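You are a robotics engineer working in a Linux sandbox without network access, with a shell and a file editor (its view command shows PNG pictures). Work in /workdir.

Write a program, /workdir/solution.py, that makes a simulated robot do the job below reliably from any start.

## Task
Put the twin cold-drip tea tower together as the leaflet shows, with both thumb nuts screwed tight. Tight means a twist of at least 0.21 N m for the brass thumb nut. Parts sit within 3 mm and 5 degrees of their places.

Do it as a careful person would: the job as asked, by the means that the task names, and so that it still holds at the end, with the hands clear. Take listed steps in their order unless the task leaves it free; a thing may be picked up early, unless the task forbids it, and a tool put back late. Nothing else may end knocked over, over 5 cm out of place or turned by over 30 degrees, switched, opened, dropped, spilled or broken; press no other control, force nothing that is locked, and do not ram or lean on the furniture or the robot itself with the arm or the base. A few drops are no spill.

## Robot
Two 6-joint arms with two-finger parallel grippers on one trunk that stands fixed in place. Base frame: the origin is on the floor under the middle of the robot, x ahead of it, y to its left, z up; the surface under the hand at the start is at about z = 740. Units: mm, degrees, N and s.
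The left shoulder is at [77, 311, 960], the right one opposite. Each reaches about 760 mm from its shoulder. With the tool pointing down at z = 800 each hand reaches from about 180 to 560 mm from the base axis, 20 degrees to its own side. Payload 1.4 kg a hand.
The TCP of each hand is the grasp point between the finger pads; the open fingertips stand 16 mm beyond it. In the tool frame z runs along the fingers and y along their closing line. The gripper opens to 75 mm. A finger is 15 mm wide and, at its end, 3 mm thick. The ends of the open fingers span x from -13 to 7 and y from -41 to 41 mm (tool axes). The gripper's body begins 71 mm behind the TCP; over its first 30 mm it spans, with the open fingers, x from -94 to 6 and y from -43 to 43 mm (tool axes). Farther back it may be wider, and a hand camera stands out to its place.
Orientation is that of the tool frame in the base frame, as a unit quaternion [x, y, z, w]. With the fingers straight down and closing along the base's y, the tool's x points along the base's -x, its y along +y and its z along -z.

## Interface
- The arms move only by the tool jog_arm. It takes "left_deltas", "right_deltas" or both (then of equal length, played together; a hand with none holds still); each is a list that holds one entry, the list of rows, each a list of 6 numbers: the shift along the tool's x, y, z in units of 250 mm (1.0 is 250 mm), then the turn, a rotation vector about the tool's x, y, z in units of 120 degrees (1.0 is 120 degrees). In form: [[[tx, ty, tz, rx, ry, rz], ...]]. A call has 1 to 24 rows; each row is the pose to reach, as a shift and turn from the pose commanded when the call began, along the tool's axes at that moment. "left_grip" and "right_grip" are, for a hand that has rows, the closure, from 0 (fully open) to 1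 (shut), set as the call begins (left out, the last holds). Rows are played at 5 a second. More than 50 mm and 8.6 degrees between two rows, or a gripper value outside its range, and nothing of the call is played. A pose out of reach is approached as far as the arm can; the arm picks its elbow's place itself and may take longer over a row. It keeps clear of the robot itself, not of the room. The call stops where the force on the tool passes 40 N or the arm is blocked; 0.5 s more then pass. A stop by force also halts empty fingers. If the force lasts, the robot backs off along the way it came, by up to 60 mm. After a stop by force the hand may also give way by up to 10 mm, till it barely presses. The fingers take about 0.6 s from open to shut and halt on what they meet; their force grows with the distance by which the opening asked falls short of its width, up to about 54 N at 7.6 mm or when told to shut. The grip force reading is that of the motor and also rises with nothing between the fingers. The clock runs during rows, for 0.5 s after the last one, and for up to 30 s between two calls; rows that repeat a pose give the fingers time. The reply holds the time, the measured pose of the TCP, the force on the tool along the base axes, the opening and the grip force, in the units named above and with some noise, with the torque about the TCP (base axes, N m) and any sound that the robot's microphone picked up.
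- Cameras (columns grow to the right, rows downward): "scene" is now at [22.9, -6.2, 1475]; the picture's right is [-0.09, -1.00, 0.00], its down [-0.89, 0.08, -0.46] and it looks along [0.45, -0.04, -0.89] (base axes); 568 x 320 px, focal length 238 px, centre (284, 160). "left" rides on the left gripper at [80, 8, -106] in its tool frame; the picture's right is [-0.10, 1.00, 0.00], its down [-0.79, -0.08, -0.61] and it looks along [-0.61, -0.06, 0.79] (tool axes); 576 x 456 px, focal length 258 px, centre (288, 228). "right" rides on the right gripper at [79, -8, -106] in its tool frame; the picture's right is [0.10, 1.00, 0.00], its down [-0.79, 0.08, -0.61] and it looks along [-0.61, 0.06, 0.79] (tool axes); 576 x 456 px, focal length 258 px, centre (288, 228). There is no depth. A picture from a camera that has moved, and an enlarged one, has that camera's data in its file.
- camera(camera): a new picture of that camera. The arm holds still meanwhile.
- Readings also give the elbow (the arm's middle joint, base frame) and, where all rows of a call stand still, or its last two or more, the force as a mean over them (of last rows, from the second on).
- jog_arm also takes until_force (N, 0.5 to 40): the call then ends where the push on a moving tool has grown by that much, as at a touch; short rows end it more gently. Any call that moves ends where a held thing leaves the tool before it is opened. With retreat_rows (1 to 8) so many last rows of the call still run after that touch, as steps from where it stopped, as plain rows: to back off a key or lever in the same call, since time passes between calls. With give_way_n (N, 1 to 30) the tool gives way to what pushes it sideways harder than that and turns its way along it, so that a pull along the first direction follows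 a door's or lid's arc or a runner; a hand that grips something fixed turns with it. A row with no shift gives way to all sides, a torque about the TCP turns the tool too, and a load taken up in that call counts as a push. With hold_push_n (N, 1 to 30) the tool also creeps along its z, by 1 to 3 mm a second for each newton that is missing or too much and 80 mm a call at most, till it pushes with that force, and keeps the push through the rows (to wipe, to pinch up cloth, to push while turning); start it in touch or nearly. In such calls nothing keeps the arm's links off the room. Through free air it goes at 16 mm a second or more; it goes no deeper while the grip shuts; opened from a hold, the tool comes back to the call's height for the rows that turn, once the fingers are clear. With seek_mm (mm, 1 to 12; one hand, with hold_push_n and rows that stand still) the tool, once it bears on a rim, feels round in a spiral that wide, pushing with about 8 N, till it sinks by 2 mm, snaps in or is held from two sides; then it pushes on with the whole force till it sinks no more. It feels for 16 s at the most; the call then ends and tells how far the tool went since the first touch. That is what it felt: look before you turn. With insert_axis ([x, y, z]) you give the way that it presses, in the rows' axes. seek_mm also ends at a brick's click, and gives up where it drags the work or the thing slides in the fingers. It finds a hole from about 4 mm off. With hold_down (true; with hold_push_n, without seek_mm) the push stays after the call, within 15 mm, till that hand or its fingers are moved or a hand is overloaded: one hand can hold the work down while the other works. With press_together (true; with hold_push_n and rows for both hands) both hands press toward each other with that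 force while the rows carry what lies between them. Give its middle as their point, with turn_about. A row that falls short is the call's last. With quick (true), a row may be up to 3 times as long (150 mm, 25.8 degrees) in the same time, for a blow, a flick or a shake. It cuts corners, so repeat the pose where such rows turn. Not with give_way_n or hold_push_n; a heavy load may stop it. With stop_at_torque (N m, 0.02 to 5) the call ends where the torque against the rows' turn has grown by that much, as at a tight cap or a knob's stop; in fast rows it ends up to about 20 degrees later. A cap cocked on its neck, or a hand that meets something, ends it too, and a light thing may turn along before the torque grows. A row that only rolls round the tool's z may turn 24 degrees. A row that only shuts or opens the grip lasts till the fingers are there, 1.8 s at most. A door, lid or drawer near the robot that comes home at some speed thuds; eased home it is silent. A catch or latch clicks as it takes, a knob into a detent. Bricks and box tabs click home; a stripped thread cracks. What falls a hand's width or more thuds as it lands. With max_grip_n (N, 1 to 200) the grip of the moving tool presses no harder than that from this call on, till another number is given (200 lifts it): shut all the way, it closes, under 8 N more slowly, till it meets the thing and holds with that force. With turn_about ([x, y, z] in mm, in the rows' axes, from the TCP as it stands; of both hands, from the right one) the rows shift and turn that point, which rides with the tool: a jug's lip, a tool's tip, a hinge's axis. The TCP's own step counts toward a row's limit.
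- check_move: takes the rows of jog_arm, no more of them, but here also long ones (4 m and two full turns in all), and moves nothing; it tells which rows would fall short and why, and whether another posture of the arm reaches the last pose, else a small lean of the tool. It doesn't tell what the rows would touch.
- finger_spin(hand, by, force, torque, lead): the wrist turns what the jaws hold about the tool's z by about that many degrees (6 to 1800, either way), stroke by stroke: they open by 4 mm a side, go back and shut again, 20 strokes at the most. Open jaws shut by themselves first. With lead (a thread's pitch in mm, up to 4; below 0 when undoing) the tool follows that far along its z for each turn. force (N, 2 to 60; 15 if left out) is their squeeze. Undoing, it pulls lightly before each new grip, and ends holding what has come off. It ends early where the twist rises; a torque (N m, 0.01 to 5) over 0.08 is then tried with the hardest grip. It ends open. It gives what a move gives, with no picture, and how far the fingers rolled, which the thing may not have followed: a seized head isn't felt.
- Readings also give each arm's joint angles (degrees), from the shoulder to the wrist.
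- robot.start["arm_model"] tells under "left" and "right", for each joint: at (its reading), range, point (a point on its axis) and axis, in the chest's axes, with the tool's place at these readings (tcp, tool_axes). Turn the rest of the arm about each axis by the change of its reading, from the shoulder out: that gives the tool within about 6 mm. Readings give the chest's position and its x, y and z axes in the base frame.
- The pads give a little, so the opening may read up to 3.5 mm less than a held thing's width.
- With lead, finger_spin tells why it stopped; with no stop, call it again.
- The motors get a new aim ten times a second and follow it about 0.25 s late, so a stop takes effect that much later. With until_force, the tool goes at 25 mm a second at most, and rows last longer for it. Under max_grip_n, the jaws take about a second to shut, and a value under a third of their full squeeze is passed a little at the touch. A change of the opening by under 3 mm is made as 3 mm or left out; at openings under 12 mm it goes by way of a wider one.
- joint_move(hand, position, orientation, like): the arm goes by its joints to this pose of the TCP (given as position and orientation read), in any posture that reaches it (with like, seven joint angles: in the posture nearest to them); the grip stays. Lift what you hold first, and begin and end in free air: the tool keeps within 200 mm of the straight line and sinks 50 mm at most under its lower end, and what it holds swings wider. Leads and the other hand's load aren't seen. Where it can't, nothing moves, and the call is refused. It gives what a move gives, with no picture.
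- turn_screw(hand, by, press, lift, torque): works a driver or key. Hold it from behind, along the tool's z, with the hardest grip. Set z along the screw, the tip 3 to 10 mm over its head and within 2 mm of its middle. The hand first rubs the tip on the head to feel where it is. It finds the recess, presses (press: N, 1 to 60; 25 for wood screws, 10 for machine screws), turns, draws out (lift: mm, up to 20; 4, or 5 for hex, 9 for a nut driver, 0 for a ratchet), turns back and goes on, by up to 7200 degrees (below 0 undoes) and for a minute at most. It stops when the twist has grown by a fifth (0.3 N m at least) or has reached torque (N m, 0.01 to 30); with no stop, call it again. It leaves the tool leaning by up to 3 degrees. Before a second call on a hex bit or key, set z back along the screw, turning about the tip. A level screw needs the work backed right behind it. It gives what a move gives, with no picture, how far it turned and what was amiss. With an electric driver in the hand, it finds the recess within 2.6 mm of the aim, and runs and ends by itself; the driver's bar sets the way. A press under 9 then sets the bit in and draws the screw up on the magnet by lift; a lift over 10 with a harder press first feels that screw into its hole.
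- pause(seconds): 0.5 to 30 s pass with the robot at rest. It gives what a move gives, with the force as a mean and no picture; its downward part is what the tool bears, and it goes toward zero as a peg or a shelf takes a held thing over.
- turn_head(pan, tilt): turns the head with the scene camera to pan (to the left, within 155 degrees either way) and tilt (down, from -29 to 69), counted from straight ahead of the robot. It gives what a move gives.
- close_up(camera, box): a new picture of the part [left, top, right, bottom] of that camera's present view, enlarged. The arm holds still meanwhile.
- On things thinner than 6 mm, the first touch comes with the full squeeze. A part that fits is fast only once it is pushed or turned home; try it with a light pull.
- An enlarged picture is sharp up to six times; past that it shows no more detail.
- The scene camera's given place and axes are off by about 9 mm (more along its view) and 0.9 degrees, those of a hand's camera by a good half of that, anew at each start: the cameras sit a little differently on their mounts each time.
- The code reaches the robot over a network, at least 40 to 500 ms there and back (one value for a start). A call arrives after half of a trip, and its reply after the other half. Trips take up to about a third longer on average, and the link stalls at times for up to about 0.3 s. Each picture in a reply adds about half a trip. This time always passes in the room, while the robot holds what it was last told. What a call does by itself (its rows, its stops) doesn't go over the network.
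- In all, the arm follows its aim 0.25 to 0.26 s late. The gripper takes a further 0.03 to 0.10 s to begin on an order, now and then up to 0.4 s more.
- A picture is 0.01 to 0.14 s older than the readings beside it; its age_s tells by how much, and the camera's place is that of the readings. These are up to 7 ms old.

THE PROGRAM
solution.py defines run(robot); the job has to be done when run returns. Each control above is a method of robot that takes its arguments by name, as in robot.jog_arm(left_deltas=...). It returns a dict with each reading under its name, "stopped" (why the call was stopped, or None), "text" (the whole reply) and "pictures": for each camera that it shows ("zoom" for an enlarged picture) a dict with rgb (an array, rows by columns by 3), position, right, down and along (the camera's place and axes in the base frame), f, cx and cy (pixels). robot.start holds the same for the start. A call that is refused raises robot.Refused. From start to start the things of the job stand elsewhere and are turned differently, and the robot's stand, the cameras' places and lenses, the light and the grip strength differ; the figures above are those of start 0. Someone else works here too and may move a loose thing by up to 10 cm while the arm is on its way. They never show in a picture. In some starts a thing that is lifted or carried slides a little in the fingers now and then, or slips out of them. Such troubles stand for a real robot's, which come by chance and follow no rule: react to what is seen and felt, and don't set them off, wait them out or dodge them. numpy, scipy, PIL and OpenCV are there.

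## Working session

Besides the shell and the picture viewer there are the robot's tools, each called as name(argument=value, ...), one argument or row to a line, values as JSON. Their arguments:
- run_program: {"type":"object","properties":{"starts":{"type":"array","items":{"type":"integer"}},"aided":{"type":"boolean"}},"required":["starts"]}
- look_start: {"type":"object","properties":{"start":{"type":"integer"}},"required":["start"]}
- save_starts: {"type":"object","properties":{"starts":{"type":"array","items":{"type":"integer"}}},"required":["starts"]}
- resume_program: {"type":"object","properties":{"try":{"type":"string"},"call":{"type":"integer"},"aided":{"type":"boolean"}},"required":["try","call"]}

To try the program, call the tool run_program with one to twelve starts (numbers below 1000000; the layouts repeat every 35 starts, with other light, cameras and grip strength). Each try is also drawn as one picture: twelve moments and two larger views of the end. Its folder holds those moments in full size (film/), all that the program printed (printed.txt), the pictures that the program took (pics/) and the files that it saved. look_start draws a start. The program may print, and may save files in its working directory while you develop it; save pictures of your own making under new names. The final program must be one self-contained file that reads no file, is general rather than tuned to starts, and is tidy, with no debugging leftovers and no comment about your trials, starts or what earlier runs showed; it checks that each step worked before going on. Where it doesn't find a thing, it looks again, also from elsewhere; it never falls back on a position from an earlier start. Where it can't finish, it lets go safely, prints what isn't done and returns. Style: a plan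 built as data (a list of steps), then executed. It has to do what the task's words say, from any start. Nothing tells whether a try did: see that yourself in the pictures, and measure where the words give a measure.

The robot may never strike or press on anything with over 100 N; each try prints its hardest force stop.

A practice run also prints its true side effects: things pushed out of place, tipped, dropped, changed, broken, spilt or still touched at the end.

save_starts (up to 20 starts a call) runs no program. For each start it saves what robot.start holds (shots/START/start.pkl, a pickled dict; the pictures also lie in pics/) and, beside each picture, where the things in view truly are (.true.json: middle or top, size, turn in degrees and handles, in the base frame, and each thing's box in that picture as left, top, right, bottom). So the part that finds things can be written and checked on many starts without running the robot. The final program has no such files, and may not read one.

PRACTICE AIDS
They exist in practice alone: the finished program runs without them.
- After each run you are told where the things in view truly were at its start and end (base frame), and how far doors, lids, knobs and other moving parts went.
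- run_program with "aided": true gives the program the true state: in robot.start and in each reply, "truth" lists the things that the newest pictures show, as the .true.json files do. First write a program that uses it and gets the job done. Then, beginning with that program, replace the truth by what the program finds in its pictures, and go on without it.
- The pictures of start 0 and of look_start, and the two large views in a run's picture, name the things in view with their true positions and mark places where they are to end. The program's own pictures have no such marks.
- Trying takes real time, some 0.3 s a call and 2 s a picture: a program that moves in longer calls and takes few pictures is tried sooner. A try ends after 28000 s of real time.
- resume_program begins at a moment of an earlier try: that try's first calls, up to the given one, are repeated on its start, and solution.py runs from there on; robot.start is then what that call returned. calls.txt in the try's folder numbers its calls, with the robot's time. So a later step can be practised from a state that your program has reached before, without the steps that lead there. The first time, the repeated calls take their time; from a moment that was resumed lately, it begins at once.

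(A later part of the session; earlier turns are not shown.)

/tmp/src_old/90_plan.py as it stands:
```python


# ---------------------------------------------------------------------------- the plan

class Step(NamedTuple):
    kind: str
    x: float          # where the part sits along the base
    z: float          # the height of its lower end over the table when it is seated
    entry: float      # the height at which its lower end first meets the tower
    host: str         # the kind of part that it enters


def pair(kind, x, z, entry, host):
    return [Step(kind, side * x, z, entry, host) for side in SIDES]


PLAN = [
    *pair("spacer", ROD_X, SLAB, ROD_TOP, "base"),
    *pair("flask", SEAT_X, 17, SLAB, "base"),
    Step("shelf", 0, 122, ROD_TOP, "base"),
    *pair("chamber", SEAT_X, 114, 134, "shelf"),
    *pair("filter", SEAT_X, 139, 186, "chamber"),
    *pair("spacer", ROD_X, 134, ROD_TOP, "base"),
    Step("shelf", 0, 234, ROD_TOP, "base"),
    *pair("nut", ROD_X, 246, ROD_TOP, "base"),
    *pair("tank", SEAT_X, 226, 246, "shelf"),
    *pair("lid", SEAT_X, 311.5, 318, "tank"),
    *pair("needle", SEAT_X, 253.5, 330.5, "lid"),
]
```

```bash
cd /workdir; cat src/60_survey.py src/65_calibration.py
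```

```text
# ---------------------------------------------------------------------------- finding things

FIELD = (110, 900), (-760, 680)
MAP_STEP = 1.2

# Logarithms of red and of blue over green, against the table's, and how far each may stray.
TINTS = {
    "base": (0.18, 0.19, 0.08, 0.10), "shelf": (0.38, 0.00, 0.16, 0.22), "spacer": (0.34, -0.85, 0.16, 0.45),
    "flask": (0.045, 0.06, 0.10, 0.11), "chamber": (0.85, -1.10, 0.35, 0.80), "filter": (0.17, 0.17, 0.08, 0.10),
    "tank": (-0.37, 0.47, 0.28, 0.22), "lid": (0.50, -0.13, 0.22, 0.28), "needle": (1.30, -0.25, 0.55, 0.50),
    "nut": (0.55, -1.30, 0.22, 0.75), "caddy": (0.45, -0.70, 0.20, 0.50), "rack": (0.42, -0.45, 0.14, 0.30),
    "leaflet": (0.19, 0.13, 0.08, 0.10),
}
STOCK = {"leaflet": 1, "caddy": 1, "rack": 1, "shelf": 2, "tank": 2, "chamber": 2, "lid": 2, "filter": 2, "flask": 2,
         "spacer": 4, "nut": 2, "needle": 2}
TOPPLES = {"tank": (48, 70, 90, 180), "chamber": (54, 72, 90, 180), "flask": (90, 180), "filter": (100,), "lid": (180,),
           "needle": (85,), "nut": (90,), "spacer": (90,)}
TIPPY = {"tank", "chamber"}
CLEAR = 1.18          # the least merit, from outline and colour, with which a thing counts as found
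CADDY_PLACES = ([("spacer", x, 0, 8) for x in (-90, -30, 30, 90)] + [("nut", x, 60, 80) for x in (-90, -30)]
                + [("needle", x, 60, 3) for x in (30, 90)])


def overhead(rig, xs=FIELD[0], ys=FIELD[1], zoom=3.0):
    """The head's view of a part of the table, put together from close-ups and turned to look straight down."""
    eye, size = rig.eye(None), np.array(rig.head_lens["rgb"].shape[1::-1])
    down = pose([[0, -1, 0], [-1, 0, 0], [0, 0, -1]], eye[:3, 3])
    f = (eye[2, 3] - TABLE) / MAP_STEP
    corners = np.array(list(itertools.product(xs, ys, [TABLE])))
    local = apply(inverse(down), corners)[:, :2] / MAP_STEP
    centre, extent = -local.min(0), np.ptp(local, axis=0).astype(int)
    rays = (inverse(eye) @ down)[:3, :3] @ np.array([[1, 0, 0.5 - centre[0]], [0, 1, 0.5 - centre[1]], [0, 0, f]])
    pixels = np.clip(rig.pixels(None, corners), 0, size)
    low, high, span = pixels.min(0), pixels.max(0), np.round(size / zoom)
    starts = [np.clip(np.linspace(a, b - s, int(np.ceil((b - a - 2) / (s - 2)))) if b - a > s else [(a + b - s) / 2], 0, n - s)
              for a, b, s, n in zip(low, high, span, size)]
    rgb = np.zeros((extent[1], extent[0], 3), np.uint8)
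    for corner in itertools.product(*starts):
        tile = rig.snap(None, np.r_[np.floor(corner), np.floor(corner) + span])
        lens = np.array([[tile["f"], 0, tile["cx"] - 0.5], [0, tile["f"], tile["cy"] - 0.5], [0, 0, 1]])
        cv2.warpPerspective(np.ascontiguousarray(tile["rgb"]), lens @ rays, tuple(extent), rgb,
                            cv2.INTER_LINEAR | cv2.WARP_INVERSE_MAP, cv2.BORDER_TRANSPARENT)
    return rig.view(None, rgb, f, centre, camera_pose(rig.head_lens), inverse(eye) @ down)


def table_tint(tints):
    """The tint that prevails among those of points on the table."""
    return np.median(tints[np.abs(tints - np.median(tints, 0)).max(1) < 0.3], 0)


class TableMap:
    """What an overhead view tells of the table: its extent, where it is bare, and what has changed since the first such view."""

    def __init__(self, rig, view):
        self.view, self.camera, self.first = view, rig.eye(None) @ view.turn, rig.map.first if rig.map else view.rgb
        tints = cv2.blur(view.tints(), (5, 5))
        bare = np.abs(tints - table_tint(tints[::9, ::9].reshape(-1, 2))).max(2) < 0.13
        self.distances = MAP_STEP * cv2.distanceTransform(bare.astype(np.uint8), cv2.DIST_L2, 3)
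        corner = self.camera[:2, 3] + MAP_STEP * view.centre[::-1]
        xs, ys = (corner[k] - MAP_STEP * np.flatnonzero((self.distances > 8).mean(1 - k) > 0.12) for k in (0, 1))
        self.extent = np.array([(FIELD[0][0], xs.max()), (ys.min(), ys.max())])
        now, then = (np.log(cv2.blur(np.float32(rgb), (3, 3)) + 15) for rgb in (view.rgb, self.first))
        self.changed = cv2.blur(np.abs(now - then).max(2), (5, 5)) > 0.06

    def at(self, image, points):
        return self.view.pick(image, self.view.project(apply(inverse(self.camera), points)))

    def bare_around(self, points):
        """How far it is from beneath each point to the nearest spot that is not bare table."""
        return self.at(self.distances, points * (1, 1, 0) + TABLE * UP)

    def unseen(self, points, things):
        return ~self.view.visible(self.camera, apply(inverse(self.camera), points), planes_of(things))

    def may_be_new(self, points, unseen):
        """Whether something may have come to be at each set of points."""
        return unseen | (self.at(self.changed, points).mean(-1) > 0.6)


def resting_poses(kind, toppled):
    """The ways in which a thing may rest on the table with its middle over the origin."""
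    shape = SHAPES[kind]
    if kind in BULKY:
        turns = spin(2, np.arange(*BULKY[kind], 3) * DEG)
    elif toppled:
        turns = [spin(2, a * DEG) @ spin(1, tilt * DEG) for tilt in TOPPLES[kind] for a in range(0, 360, 12 if tilt < 180 else 360)]
    else:
        turns = [np.eye(4)]
    lift = 9 if kind == "shelf" else 0
    return [moved(T, np.r_[-apply(T, shape.centre())[:2], TABLE + lift - apply(T, np.vstack(shape.corners))[:, 2].min()]) for T in turns]


def with_ledges(rig, spots):
    """The spots on the table, and above them those on the flat tops of known things."""
    layers = [spots]
    for thing in [thing for thing in rig.things if thing.kind in BULKY and thing.kind != "leaflet"]:
        for planes, corners in zip(thing.planes(), thing.shape.corners):
            top = apply(thing.T, corners)[:, 2].max()
            if np.ptp(corners[:, 1]) > 30:
                layers.append(spots[((spots + (top - 4) * UP) @ planes[:, :3].T + planes[:, 3]).max(1) < 0] + (top - TABLE) * UP)
    return np.vstack(layers)


class Scan:
    """The search for one kind of thing in a region of the table that a view shows."""

    def __init__(self, rig, view, kind, region):
        self.rig, self.view, self.kind, self.shape = rig, view, kind, SHAPES[kind]
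        self.camera, self.others = rig.eye(view.hand) @ view.turn, planes_of(rig.things)
        self.back, self.step = inverse(self.camera), 8 if kind in BULKY else 3.5
        self.spots = np.stack(np.meshgrid(*(np.arange(*span, self.step) for span in region), 0), -1).reshape(-1, 3)
        ground = apply(self.back, self.spots[::max(1, len(self.spots) // 1500)] + TABLE * UP)
        self.ground = ground[view.visible(self.camera, ground, self.others)]
        self.swatches = np.vstack([self.shape.core()[:16], np.outer([5, 8, 10, 12, 14] * (kind in TIPPY), UP)])

    def likeness(self):
        """How much each pixel's tint is the kind's. From a hand's camera, sheen may wash it out toward white."""
        tints, (own, white, leeways) = self.view.tints(), np.float32([TINTS[self.kind][:2], TINTS["leaflet"][:2], TINTS[self.kind][2:]])
        tints -= table_tint(self.view.pick(tints, self.view.project(self.ground)))
        alike = [(1 - 0.3 * sheen) / (1 + (((tints - own - sheen * (white - own)) / leeways) ** 2).sum(2) ** 2)
                 for sheen in ((0, 0.35, 0.65) if self.view.hand else (0,))]
        return np.where(self.view.covered, 0.5, np.max(alike, 0))

    def pixels(self, T, points, spots):
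        return self.view.project(apply(self.back @ T, points).astype(np.float32) + np.float32(spots @ self.camera[:3, :3])[:, None])

    def colours(self, T, spots):
        return self.view.pick(self.likeness, self.pixels(T, self.swatches, spots)).mean(1)

    def scores(self, T, spots, colours):
        """How much the picture looks like the thing at a pose shifted to each of the spots."""
        points, normals, _, scale = self.view.outline(self.camera, self.shape, moved(T, spots[colours.argmax()]), self.others[:0], 1.75 * self.step)
        if len(points) < 10:
            return 0 * colours
        blur = min((0, 1.2, 2.5, 5), key=lambda b: abs(b - 0.4 * self.step * scale))
        return self.view.match(self.pixels(T, points, spots), normals, blur) * (0.4 + 0.6 * colours)

    def candidates(self):
        """The poses that look most like the thing, with their scores, best first."""
        if len(self.ground) < 20:
            return []
        mishap, view, groups, found = self.kind in self.rig.lost, self.view, [], []
        poses = resting_poses(self.kind, False) + (resting_poses(self.kind, True) if self.kind in (self.rig.lost | TIPPY) & set(TOPPLES) else [])
        spots = with_ledges(self.rig, self.spots) if mishap else self.spots
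        near = apply(poses[0], self.shape.core()).mean(0) + 3 * self.step * np.array([(0, 0, 0), (1, 0, 0), (-1, 0, 0), (0, 1, 0), (0, -1, 0)])
        pixels = self.pixels(np.eye(4), near, spots)
        spots = spots[view.inside(pixels[:, 0], -15) & (view.pick(self.likeness, pixels).max(1) > 0.5)]
        spots = spots[np.any([view.visible(self.camera, apply(self.back, spots + point), self.others) for point in near[1:]], 0)]
        cells = np.floor(spots / (0.042 * self.step * np.median(np.linalg.norm(self.ground, axis=1)))) @ (1, 1000, 0.001)
        for members in (np.float32(spots[cells == cell]) for cell in np.unique(cells)):
            unseen = mishap and self.rig.map.unseen(members + (TABLE + 12) * UP, self.rig.things)
            for T in poses:
                colours = self.colours(T, members)
                if self.kind not in TIPPY and (members[0, 2] > 0 or not standing(T)):
                    colours *= self.rig.map.may_be_new(apply(T, self.swatches[:8]) + members[:, None], unseen & bool(view.hand))
                if colours.max() > 0.3:
                    good = colours > 0.55 * colours.max()
                    groups.append((T, members[good], colours[good]))
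        for T, members, colours in sorted(groups, key=lambda group: -group[2].max())[:600]:
            scores = self.scores(T, members, colours)
            for _ in range(2):
                at = members[scores.argmax()]
                found.append((scores.max(), moved(T, at)))
                scores[np.linalg.norm(members - at, axis=1) < 30] = 0
        return sorted(found, key=lambda entry: -entry[0])

    def merit(self, thing, sighting):
        """How sure it is that a fitted thing is there. What is hidden, unsteady or was refuted before counts against it."""
        here = np.zeros((1, 3))
        score = self.scores(thing.T, here, self.colours(thing.T, here))[0]
        poise = 0 if standing(thing.T) else -0.05 if thing.T[2, 2] < np.cos(40 * DEG) else -0.3
        refutations = sum(k == self.kind and np.linalg.norm(centre - thing.centre()) < 25 for k, centre in self.rig.refuted)
        TRACE(thing, [sighting.quality, score, sighting.count])
        return sighting.quality + min(score, 0.95) + poise - 0.2 * refutations - 0.012 * max(0, 40 - sighting.count)


def overlaps(thing, others):
    inner = np.c_[apply(thing.T, thing.shape.core()), np.ones(len(thing.shape.core()))]
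    return any(((other.planes() @ inner.T).max(1).min(0) < -1).mean() > 0.1
               or other.kind == thing.kind and np.linalg.norm(other.centre() - thing.centre()) < 25 for other in others)


def find(rig, view, kind, count, region=FIELD, calibrated=True):
    """Adds up to count things of a kind that the view clearly shows and that are not known yet. Doubtful ones become leads."""
    scan, fitted, tried, added = Scan(rig, view, kind, region), [], [], []
    for score, T in scan.candidates():
        thing = Thing(SHAPES[kind], T, kind)
        if len(tried) >= 5 * count + 3 or score < 0.25:
            break
        if sum(np.linalg.norm(thing.centre() - centre) < 30 for centre in tried) < (2 if standing(T) else 6) and not overlaps(thing, rig.things):
            tried.append(thing.centre())
            fit = Fit(rig, {thing: 5}, calibrated)
            sighting = fit.spot(view, thing, least=0.5)
            fit.commit()
            if sighting.used:
                fitted.append((scan.merit(thing, sighting), thing))
    for merit, thing in sorted(fitted, key=lambda entry: -entry[0]):
        if len(added) < count and not overlaps(thing, rig.things):
            NOTE("found" if merit > CLEAR else "lead", kind, thing.centre(), float(np.degrees(np.arccos(np.clip(thing.T[2, 2], -1, 1)))), thing.__dict__.get("note"), float(merit))
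            if merit > CLEAR:
                added.append(thing)
                rig.things.append(thing)
            elif not view.hand:
                rig.leads.append((kind, thing.centre()))
    return added


def locate(rig, views, thing, reaches, against_tower=False, either_way=False):
    """Fits a thing to the views within each of the reaches, if need be end for end too. Gives the best fit and its sightings, or no fit."""
    outcomes, believed = [], thing.T
    turned = believed @ moved(spin(1, np.pi), 2 * thing.shape.core().mean(0) * UP)
    for (rank, reach), thing.T in itertools.product(enumerate(reaches), [believed] + [turned] * either_way):
        if rank < 2 or not outcomes:
            fit = Fit(rig, {thing: reach})
            for view in views * against_tower:
                fit.spot_tower(view, {thing}, least=0.4)
            sightings = [fit.spot(view, thing, least=0.42) for view in views]
            NOTE("   locate", thing.kind, reach, [s.quality for s in sightings], [s.count for s in sightings])
            if any(s.used for s in sightings):
                quality = np.average([s.quality for s in sightings], weights=[min(s.count, 100) for s in sightings])
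                outcomes.append((quality - 0.04 * (rank + (thing.T is turned)), fit, sightings))
    thing.T = believed
    return max(outcomes, key=lambda outcome: outcome[0], default=(0, None, []))[1:]


# ---------------------------------------------------------------------------- taking stock

UNSURVEYED = Thing(Shape().box(*FIELD, (TABLE, TABLE + 100)), np.eye(4))


def viewpoints(rig, hand, target, distances, margin, count=2500):
    """Postures with room around them from which a hand's camera has the target just above the fingers."""
    forward = unit(rig.random.normal(size=(count, 3)))
    forward[:, 2] = -np.abs(forward[:, 2])
    right = unit(np.cross(forward, rig.random.normal(size=(count, 3))))
    places = target - forward * rig.random.uniform(*distances, (count, 1))
    cameras = pose(np.stack([right, np.cross(forward, right), forward], -1), places) @ spin(0, -12 * DEG)
    q = hand.angles_for(cameras @ inverse(hand.mount @ hand.eye_error))
    q = q[leeway(q) > 6]
    return q[rig.room(hand, q, hand.width, rig.obstacles(hand), hand.load(), margin) >= margin - 0.1]


def tour(q, count, start):
    """Some of the postures that differ most from each other, in a short order."""
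    chosen = [q[np.linalg.norm(q - q.mean(0), axis=1).argmax()]]
    while len(chosen) < count:
        chosen.append(q[np.linalg.norm((q[:, None] - chosen) / q.std(0) ** 0.5, axis=2).min(1).argmax()])
    for _ in range(count):
        start = chosen.pop(np.abs(chosen - start).max(1).argmin())
        yield start


def calibrate(rig, base, overview):
    """Finds the errors of the joints and of the three cameras from many views of the tower's base."""
    fit = Fit(rig, {base: 25}, calibrated=False)
    fit.spot(overview, base)
    for hand in rig.hands:
        postures = viewpoints(rig, hand, apply(base.T, (0, 0, 90)), (240, 450), 50, 9000)
        if len(postures) < 12:
            raise Trouble(f"the {hand.name} hand cannot look at the base")
        seen = 0
        for q in tour(postures, 9, hand.aim):
            rig.travel(hand, q, margin=45)
            view = rig.look(hand, base.corners(), 45)
            seen += fit.spot(view, base, least=0.45).used
            view.forget()
        rig.travel(hand, PARKED, margin=45)
        if seen < 6:
            raise Trouble(f"the {hand.name} hand's camera could not be calibrated")
    if not fit.spot(rig.look(None, base.corners()), base, least=0.5).used:
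        raise Trouble("the base has not stayed in its place")
    fit.polish(2)
    TRACE(fit, "calibration")
    fit.adopt()
    fit.commit()


def tower_corners(rig):
    return np.vstack([thing.corners() for thing in rig.tower()])


def follow_tower(rig, view):
    """Checks in a view from the head that the tower has not moved, and finds it again if it has."""
    outcomes = []
    for reach in (2, 12, 50, 50):
        fit = Fit(rig, {rig.base: reach})
        fit.random = rig.random
        sighting = fit.spot_tower(view, least=0.45)
        NOTE("tower", reach, sighting.quality, sighting.count, twist_of(inverse(rig.base.T) @ fit.pose(fit.anchor(rig.base))))
        outcomes.append((sighting.quality - 0.05 * (reach > 2), fit, sighting.used))
        if sighting.quality > 0.62 or reach == 2 and sighting.count < 150:
            break
    _, fit, seen = max(outcomes, key=lambda outcome: outcome[0])
    ends = [(side * ROD_X, 0, 0) for side in SIDES]
    if np.abs(apply(fit.pose(fit.anchor(rig.base)), ends) - apply(rig.base.T, ends)).max() > 2:
        fit.commit()
    return seen or len(outcomes) == 1


def lacking(rig):
    kinds = [thing.kind for thing in rig.things]
    return {kind: count - kinds.count(kind) for kind, count in STOCK.items() if kinds.count(kind) < count}


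def forget(rig, part):
    """Gives a part up as lost; it may now lie anyhow."""
    rig.things.remove(part)
    rig.leads.append((part.kind, part.centre()))
    rig.lost.add(part.kind)


def caddy_of(rig):
    return next((thing for thing in rig.things if thing.kind == "caddy"), None)


def in_caddy(caddy, thing):
    return caddy is not None and any(kind == thing.kind and np.linalg.norm(apply(caddy.T, at) - thing.T[:3, 3]) < 12 for kind, *at in CADDY_PLACES)


def gather(rig, view, region=FIELD, hints=()):
    """Adds those of the lacking things that a view shows: on the table, in the caddy or at a hinted pose."""
    region = np.clip(region, rig.map.extent[:, :1], rig.map.extent[:, 1:])
    for kind in STOCK:
        caddy = caddy_of(rig)
        guesses = [(k, caddy.T @ shift(*at)) for k, *at in CADDY_PLACES if caddy] + list(hints)
        for thing in [Thing(SHAPES[k], T, k) for k, T in guesses if k == kind]:
            if kind in lacking(rig) and not overlaps(thing, [t for t in rig.things if t.kind == kind]):
                fit = Fit(rig, {thing: 3})
                sighting = fit.spot(view, thing, least=0.6)
                if sighting.used and sighting.count > 25:
                    fit.commit()
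                    rig.things.append(thing)
                    NOTE("guessed", kind, thing.centre(), sighting.quality, sighting.count)
        while kind in lacking(rig) and find(rig, view, kind, lacking(rig)[kind], region):
            if kind == "caddy":
                rig.things += [Thing(SHAPES[k], caddy_of(rig).T @ shift(*at), k) for k, *at in rig.caddy_load]


def patches_to_search(rig):
    """Patches of points all over the table, first those of which the head saw least."""
    patches = []
    for x, y in itertools.product((230, 440, 650), (-480, -240, 0, 240, 480)):
        patch = np.array(list(itertools.product(np.arange(x - 80, x + 110, 20), np.arange(y - 120, y + 130, 20), [TABLE + 15])), float)
        unseen = rig.map.unseen(patch, rig.things)
        urgency = unseen.mean() - 0.0016 * np.hypot(x - 230, (y + 350) / 3) + 0.03 * rig.random.normal()
        patches.append((urgency, np.vstack([patch[unseen], patch[::3]])))
    return [patch for _, patch in sorted(patches, key=lambda entry: -entry[0])]


def around(point, distance):
    return point + distance * np.vstack([np.eye(3), -np.eye(3)])


def look_closely(rig, points, half_width, steepness=0.4):
    """A view from a free hand that shows as many of the points as can be, in a list that is empty if neither can look."""
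    target = (points.min(0) + points.max(0)) / 2
    for hand in sorted(rig.hands, key=lambda h: -h.side * target[1]):
        q = viewpoints(rig, hand, target, (2 * half_width + 60, 2 * half_width + 160), 35)[:120]
        if len(q) and not hand.held:
            eyes = (hand.true_frames(q)[:, 6] @ hand.mount)[:, :3, 3]
            things = planes_of(t for t in rig.things + [DECK] if np.linalg.norm(t.centre() - target) > 30)
            merits = [steepness * unit(eye - target)[2] - hidden(points, eye, things).mean() for eye in eyes]
            rig.travel(rig.other(hand), PARKED)
            rig.travel(hand, q[np.argmax(merits + 0.04 * rig.random.normal(size=len(q)))], FULL_WIDTH)
            return [rig.look(hand, around(target, half_width))]
    return []


def take_stock(rig, hints=()):
    """Checks all that is known from above, and looks for what is lacking, from close by if need be."""
    for hand in rig.hands:
        rig.travel(hand, PARKED)
    view, caddy = overhead(rig), caddy_of(rig)
    rig.map = TableMap(rig, view)
    if not follow_tower(rig, view):
        raise Trouble("the tower is not to be seen")
    for thing in [thing for thing in rig.loose() if not in_caddy(caddy, thing)]:
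        fit = Fit(rig, {thing: 1.5})
        sighting = fit.spot(view, thing, least=0.5)
        if not sighting.used and sighting.count > 25:
            NOTE("gone", thing.kind, thing.centre(), sighting.quality, sighting.count)
            load = [t for t in rig.loose() if thing is caddy and in_caddy(caddy, t)]
            if thing is caddy:
                rig.caddy_load = [(t.kind, *apply(inverse(caddy.T), t.T[:3, 3])) for t in load]
            rig.things = [t for t in rig.things if t not in load + [thing]]
    gather(rig, view, hints=hints)
    rig.fences = [UNSURVEYED]
    try:
        leads, rig.leads = rig.leads + [(kind, apply(T, SHAPES[kind].centre())) for kind, T in hints], []
        searches = [({kind}, around(place + 15 * UP, 25)) for kind, place in leads[:8]]
        for kinds, points in searches + [(set(STOCK) - {"leaflet", "rack"}, patch) for patch in patches_to_search(rig)]:
            if kinds & set(lacking(rig)):
                NOTE("searching", str(lacking(rig)), points.mean(0))
                for view in look_closely(rig, points, 150):
                    gather(rig, view, points.mean(0)[:2, None] + (-200, 200), hints)
        rig.lost |= set(lacking(rig))
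        for hand in rig.hands:
            rig.travel(hand, PARKED)
    finally:
        rig.fences = []


def survey(rig, _):
    """Parks the arms high above whatever stands on the table, calibrates them, and finds all things."""
    rig.things, rig.base, rig.map, rig.leads, rig.caddy_load = [], None, None, [], CADDY_PLACES
    for hand in rig.hands:
        if np.abs(hand.aim - PARKED).max() > 5 * DEG:
            lifted = np.maximum(hand.q - np.array([0, 22, 0, 0, 0, 0]) * DEG, LIMITS[0])
            rig.swing(hand, [lifted, np.r_[min(lifted[0], -35 * DEG), lifted[1:]], PARKED], FULL_WIDTH)
    rig.turn_head(-5 + rig.variety * rig.random.normal(), 59)
    view = overhead(rig)
    find(rig, view, "leaflet", 1, calibrated=False)
    for base in find(rig, view, "base", 1, calibrated=False):
        base.T, rig.fences = base.T @ spin(2, np.pi * (base.T[0, 0] > 0)), [UNSURVEYED]
        try:
            calibrate(rig, base, view)
        except Trouble:
            for hand in rig.hands:
                rig.travel(hand, PARKED, margin=45)
            raise
        rig.things, rig.base, base.seat = [base], base, np.eye(4)
        return take_stock(rig)
    raise Trouble("the base is not to be seen")
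```

```bash
cd /workdir; cat src/70_grasps.py src/90_plan.py
```

```text
# ---------------------------------------------------------------------------- choosing grasps

class Hold(NamedTuple):
    height: float     # of the grasp point on the part
    width: float      # of the part there
    depth: float      # how far beyond the TCP the grasp point lies on the fingers


class Manner(NamedTuple):
    """How a kind of part is handled."""
    holds: tuple      # best first
    lift: float       # how far the part is raised straight up from where it rests
    play: float       # how far off its lower end may be as it enters


MANNERS = {
    "spacer": Manner((Hold(86, 24, 0), Hold(72, 24, 0), Hold(76, 24, 10)), 50, 1.2),
    "flask": Manner((Hold(40, 58, 3), Hold(75, 42, 6)), 40, 0.9),
    "shelf": Manner((Hold(9, 56, 6), Hold(14, 56, 6)), 40, 0.7),
    "chamber": Manner((Hold(60, 46, 0), Hold(46, 46, 0)), 45, 1.5),
    "filter": Manner((Hold(61, 13, 5), Hold(60, 13, 13)), 40, 0.8),
    "nut": Manner((Hold(13.5, 30, 6), Hold(11, 30, 9)), 40, 0.6),
    "tank": Manner((Hold(76, 56, 0), Hold(58, 56, 0)), 45, 1.5),
    "lid": Manner((Hold(18.5, 57, 6),), 40, 0.9),
    "needle": Manner((Hold(90.5, 18, 6), Hold(87, 18, 12)), 95, 1.0),
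}
SHELF_HOLDS = (-121, -60, -30, 0, 30, 50, 65, 80)
TRESTLE = Shape().box((-130, 130), (-70, 70), (-30, 0))
REVERSIBLE = ("spacer", "nut", "shelf")
HOVER, STANDOFF = 5.0, 70.0


class Grasp(NamedTuple):
    merit: float
    ease: float
    hand: Hand
    hold: Hold
    source: np.ndarray    # the part's pose where it is taken
    pick: np.ndarray      # the tool's pose on the part there, in the part's frame
    back: np.ndarray      # the direction from which the hand comes
    target: np.ndarray    # the part's pose where it is left
    place: np.ndarray     # the tool's pose on the part there


def opening_for(hold):
    return min(FULL_WIDTH, hold.width + 20)


def leaning(hold, pitch):
    """The tool's pose on a part with the fingers closing across it, leaning by the pitch."""
    return shift(0, 0, hold.height) @ spin(1, np.pi - pitch * DEG) @ shift(0, 0, -hold.depth)


@functools.cache
def tool_poses(hand, kind, hold):
    """Rows of tool poses on a part, which differ within a row by a symmetry of the part, and the merit of each row."""
    flat = kind == "shelf"
    xs, pitches = np.array(list(itertools.product(SHELF_HOLDS if flat else [0], range(-40, 65, 4) if flat else range(-170, 190, 10)))).T
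    rows, skin = moved(leaning(hold, pitches), np.outer(xs, (1, 0, 0))), hand.body.skin(15)
    merits = -2 * MANNERS[kind].holds.index(hold) - 3 * (pitches < 0) - np.abs(pitches - 35) / 30 - 0.12 * np.abs(xs)
    free = clearance(apply(rows, skin), np.zeros(len(skin)), [Thing(SHAPES[kind], np.eye(4))], 30) > 6
    return spin(2, np.arange(0, 360, 180 if flat else 15) * DEG) @ rows[free, None], merits[free]


def ease(rig, hand, tools, stops, obstacles):
    """How comfortably the hand works around each tool pose; not above zero where it cannot.

    A stop is an offset from the poses, the opening there, and the least room that it needs."""
    score, stances = np.full(len(tools), 12.0), [hand.angles_for(moved(tools, offset)) for offset, _, _ in stops]
    for q in stances:
        score = np.minimum(score, leeway(q) - 2)
    for q, (_, opening, least) in zip(stances, stops):
        alive = np.flatnonzero(score > 0)
        room = rig.room(hand, q[alive], opening, obstacles, enough=14) - least
        score[alive] = np.minimum(score[alive], room if least > 0 else np.where(room > 0, 12, room))
    return score


def ease_of_leaving(rig, hand, tools, opening, obstacles):
    """Ease of the free hand's way to or from the tool poses, along its fingers or from above, and that way."""
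    ways = np.array([-tools[:, :3, 2], 0 * tools[:, :3, 2] + UP])
    scores = np.array([ease(rig, hand, tools, [(share * STANDOFF * way + 4 * UP, opening, 2) for share in (0.25, 0.6, 1)], obstacles)
                       for way in ways]) - [[0], [0.5]]
    return scores.max(0), ways[scores.argmax(0), np.arange(len(tools))]


def ease_of_visit(rig, hand, tools, rise, width, opening, obstacles):
    """Ease of taking or leaving a part at the tool poses and of carrying it over the rise, and the free hand's way."""
    stops = [(0 * UP, opening, -1), (7 * UP, opening, 2)] + [(z * UP, width, 2) for z in np.linspace(rise, 0, int(rise / 35) + 1, False)]
    score, ways = ease(rig, hand, tools, stops, obstacles), np.zeros((len(tools), 3))
    alive = np.flatnonzero(score > 0)
    if len(alive):
        leaving, ways[alive] = ease_of_leaving(rig, hand, tools[alive], opening, obstacles)
        score[alive] = np.minimum(score[alive], leaving)
    return score, ways


class Site:
    """A pose at which a part is taken or left, with the ease of every hand's every hold there."""

    def __init__(self, rig, part, T, rise, taking=True, partners=()):
        """With partners, only the rows of tool poses that serve at one of those sites are tried."""
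        self.kind, self.T, self.eases, self.ways = part.kind, T, {}, {}
        obstacles = [thing for thing in rig.things if thing is not part]
        if part.kind == "shelf" and T[2, 3] < TABLE + 40:
            obstacles.append(Thing(TRESTLE, T))
        for key in itertools.product(rig.hands, MANNERS[part.kind].holds):
            hand, hold = key
            tools = T @ tool_poses(hand, part.kind, hold)[0]
            tried = np.abs(tools[..., 2, 1]) < 0.26
            if partners:
                tried &= np.max([partner.eases[key].max(1) for partner in partners], 0)[:, None] > 0
            self.eases[key], self.ways[key] = np.zeros(tried.shape), np.zeros(tried.shape + (3,))
            if tried.any():
                opening = opening_for(hold) if taking else hold.width + 12
                self.eases[key][tried], self.ways[key][tried] = ease_of_visit(rig, hand, tools[tried], rise, hold.width, opening, obstacles)


def best_grasp(rig, source, target):
    """The best way to take a part at one site and leave it at another, or None. A rig that has had to retry varies its choice."""
    found = []
    for (hand, hold), picks in source.eases.items():
        places, (holds, merits) = target.eases[hand, hold], tool_poses(hand, source.kind, hold)
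        worst = np.minimum(picks[:, :, None], places[:, None])
        if worst.max() > 0:
            starts, ends = hand.angles_for(source.T @ holds)[:, :, None], hand.angles_for(target.T @ holds)[:, None]
            pairs = 2 * worst + 0.3 * (picks[:, :, None] + places[:, None]) + merits[:, None, None]
            pairs -= np.abs(starts - ends).max(-1) + 1.5 * np.abs(ends[..., 4] - np.pi / 2)
            pairs += rig.variety * rig.random.normal(size=(len(pairs), 1, pairs.shape[2]))
            row, i, j = np.unravel_index(np.where(worst > 0, pairs, -np.inf).argmax(), pairs.shape)
            found.append(Grasp(pairs[row, i, j], worst[row, i, j], hand, hold, source.T, holds[row, i],
                               source.ways[hand, hold][row, i], target.T, holds[row, j]))
    return max(found, key=lambda grasp: grasp.merit, default=None)


def frames_of(part):
    """The poses by which a resting part may be reckoned: either end up if both are alike, and with y level if it lies."""
    frames = [part.T]
    if part.kind in REVERSIBLE:
        frames.append(part.T @ moved(spin(1, np.pi), 2 * part.shape.centre()))
        frames = [T for T in frames if T[2, 2] > -0.5]
    return [T if part.kind == "shelf" or standing(T) else T @ spin(2, np.arctan2(T[2, 1], T[2, 0])) for T in frames]


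def free_places(rig, part, lying=False):
    """Poses in which a part can be left on bare table, the roomiest and handiest first."""
    poses = [T for T in resting_poses(part.kind, lying)[::5 if part.kind == "shelf" or lying else 1] if (abs(T[2, 2]) < 0.3) == lying]
    spots = np.array(list(itertools.product(range(270, 600, 25), range(-475, 500, 25), [0])), float)
    poses = moved(np.array(poses)[:, None], spots).reshape(-1, 4, 4)
    poses[:, 2, 3] -= apply(poses, np.vstack(part.shape.corners))[..., 2].min(1) - TABLE
    skin = apply(poses, part.shape.skin(20))
    room = np.minimum(rig.map.bare_around(skin).min(1) + 12, clearance(skin, np.zeros(skin.shape[1]), [t for t in rig.things if t is not part], 70))
    merits = room - 0.15 * np.hypot(poses[:, 0, 3] - 390, np.abs(poses[:, 1, 3]) - 170)
    return poses[[k for k in np.argsort(-merits) if room[k] > 18]]


def plan_transfer(rig, parts, seat, rise):
    """One of the parts and a grasp that takes it to the seat, or else to a handier place on the table."""
    sites = [(part, Site(rig, part, T, MANNERS[part.kind].lift)) for part in parts for T in frames_of(part)]
    options = [(part, best_grasp(rig, site, Site(rig, part, seat, rise, False, [site]))) for part, site in sites]
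    options, detours = [(grasp.merit, grasp.ease, part, grasp) for part, grasp in options if grasp], []
    for part, site in sorted(sites, key=lambda entry: -sum(np.maximum(e, 0).sum() for e in entry[1].eases.values())):
        if any(option[1] > (6 if part.kind == "shelf" else 3.5) for option in options):
            break
        goal, places = Site(rig, part, seat, rise, False), free_places(rig, part, part.kind == "needle")
        axes = places[:, :3, 0] * places[:, :1, 0] if part.kind == "shelf" else places[:, :3, 2]
        for T in places[distinct(np.c_[places[:, :3, 3], 350 * axes], 110, 45)]:
            halt = Site(rig, part, T, MANNERS[part.kind].lift, True, [site, goal])
            legs = best_grasp(rig, site, halt), best_grasp(rig, halt, goal)
            if all(legs):
                options.append((min(leg.merit for leg in legs) - 6, min(leg.ease for leg in legs), part, legs[0]))
                if options[-1][1] > 6 or len(options) > 8:
                    break
            elif legs[0] and legs[0].ease > 2 and np.linalg.norm(T[:3, 3] - site.T[:3, 3]) > 60:
                detours.append((legs[0].merit - 0.1 * np.hypot(T[0, 3] - 400, T[1, 3]), legs[0].ease, part, legs[0]))
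    if not options + detours:
        raise Trouble("no hand can take the part to its place")
    return max(options or detours, key=lambda option: option[0])[2:]


def plan_stroke(rig, nut, opening):
    """The hand and the tool poses of the longest clockwise stroke around a nut, and the way to its first pose."""
    obstacles, found = [thing for thing in rig.things if thing is not nut], []
    for hand, pitch in itertools.product(rig.hands, range(30, 100, 10)):
        tools = rig.base.T @ nut.seat @ spin(2, np.arange(0, -360, -5) * DEG) @ leaning(MANNERS["nut"].holds[0], pitch)
        eases, q = ease(rig, hand, tools, [(0 * UP, opening, 0), (8 * UP, opening, 2)], obstacles), hand.angles_for(tools)
        good = (eases > 3) & (np.abs(q - np.roll(q, 1, 0)).max(1) < 11 * DEG)
        if good.any():
            leaving, ways = ease_of_leaving(rig, hand, moved(tools, 6 * UP), opening, obstacles)
            onward = (np.arange(len(tools))[:, None] + np.arange(23)) % len(tools)
            runs = np.cumprod(good[onward], 1) * (leaving > 1)[:, None]
            merits = (runs * (1 + 0.02 * eases[onward])).sum(1) - abs(pitch - 50) / 12 + rig.variety * rig.random.normal()
            first = merits.argmax()
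            found.append((merits[first], hand, tools[onward[first][runs[first] > 0]], ways[first]))
    found = [entry for entry in found if len(entry[2]) > 6]
    if not found:
        raise Trouble("no hand can turn the nut")
    return max(found, key=lambda entry: entry[0])[1:]


# ---------------------------------------------------------------------------- the plan

class Step(NamedTuple):
    action: Callable
    kind: str = "table"
    x: float = 0.0        # where the part sits along the base
    z: float = 0.0        # the height of its lower end over the table when the step is done
    entry: float = 0.0    # the height at which its lower end first meets the tower
    host: str = "base"    # the kind of part that takes it

    def __str__(self):
        return f"{self.action.__name__.replace('_', ' ')}: {self.kind}" + f" at {self.x:.0f} mm along, {self.z:.0f} mm up" * bool(self.z)


def pair(action, kind, x, *rest):
    return [Step(action, kind, side * x, *rest) for side in SIDES]


PLAN = [
    Step(survey),
    *pair(fit_part, "spacer", ROD_X, SLAB, ROD_TOP),
    *pair(fit_part, "flask", SEAT_X, 17, SLAB),
    Step(fit_part, "shelf", 0, 122, ROD_TOP),
    *pair(fit_part, "chamber", SEAT_X, 114, 134, "shelf"),
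    *pair(fit_part, "filter", SEAT_X, 139, 186, "chamber"),
    *pair(fit_part, "spacer", ROD_X, 134, ROD_TOP),
    Step(fit_part, "shelf", 0, 234, ROD_TOP),
    *pair(fit_part, "nut", ROD_X, 253.5, ROD_TOP),
    *pair(screw_tight, "nut", ROD_X, 246),
    *pair(fit_part, "tank", SEAT_X, 226, 246, "shelf"),
    *pair(fit_part, "lid", SEAT_X, 311, 318, "tank"),
    *pair(fit_part, "needle", SEAT_X, 253, 330, "lid"),
]
ATTEMPTS = 8


def free_hands(rig, step):
    """Leaves what a hand still holds in a safe place."""
    for hand in rig.hands:
        part = hand.held
        if part:
            hand.held = None
            rig.set_opening(hand, 0)
            if hand.width < EMPTY:
                part.T = moved(part.T, (TABLE + 20 - part.centre()[2]) * UP)
                forget(rig, part)
                continue
            hand.held, hand.bias = part, np.zeros(6)
            if entered(part, seat_of(rig, step), step):
                let_go(rig, hand)
            else:
                set_aside(rig, hand)


def carry_out(rig, step):
    """Does a step. After a mishap it frees the hands, takes stock and tries again in a somewhat different way."""
    for attempt in range(ATTEMPTS):
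        rig.variety = min(1.5 * attempt, 5)
        try:
            if attempt and step.action is not survey:
                free_hands(rig, step)
                take_stock(rig, [(step.kind, place_of(rig, step))] * (step.action is fit_part))
            step.action(rig, step)
            return True
        except Trouble as trouble:
            print(f"{step}: {trouble}")
    return False


def run(robot):
    rig = Rig(robot)
    undone = list(itertools.dropwhile(functools.partial(carry_out, rig), PLAN))
    try:
        if undone:
            free_hands(rig, undone[0])
        for hand in rig.hands:
            rig.travel(hand, PARKED)
    except Trouble as trouble:
        print(f"The hands could not be cleared: {trouble}")
    print("Not done: " + "; ".join(map(str, undone)) if undone else "The tower is built and both nuts are tight.")
```

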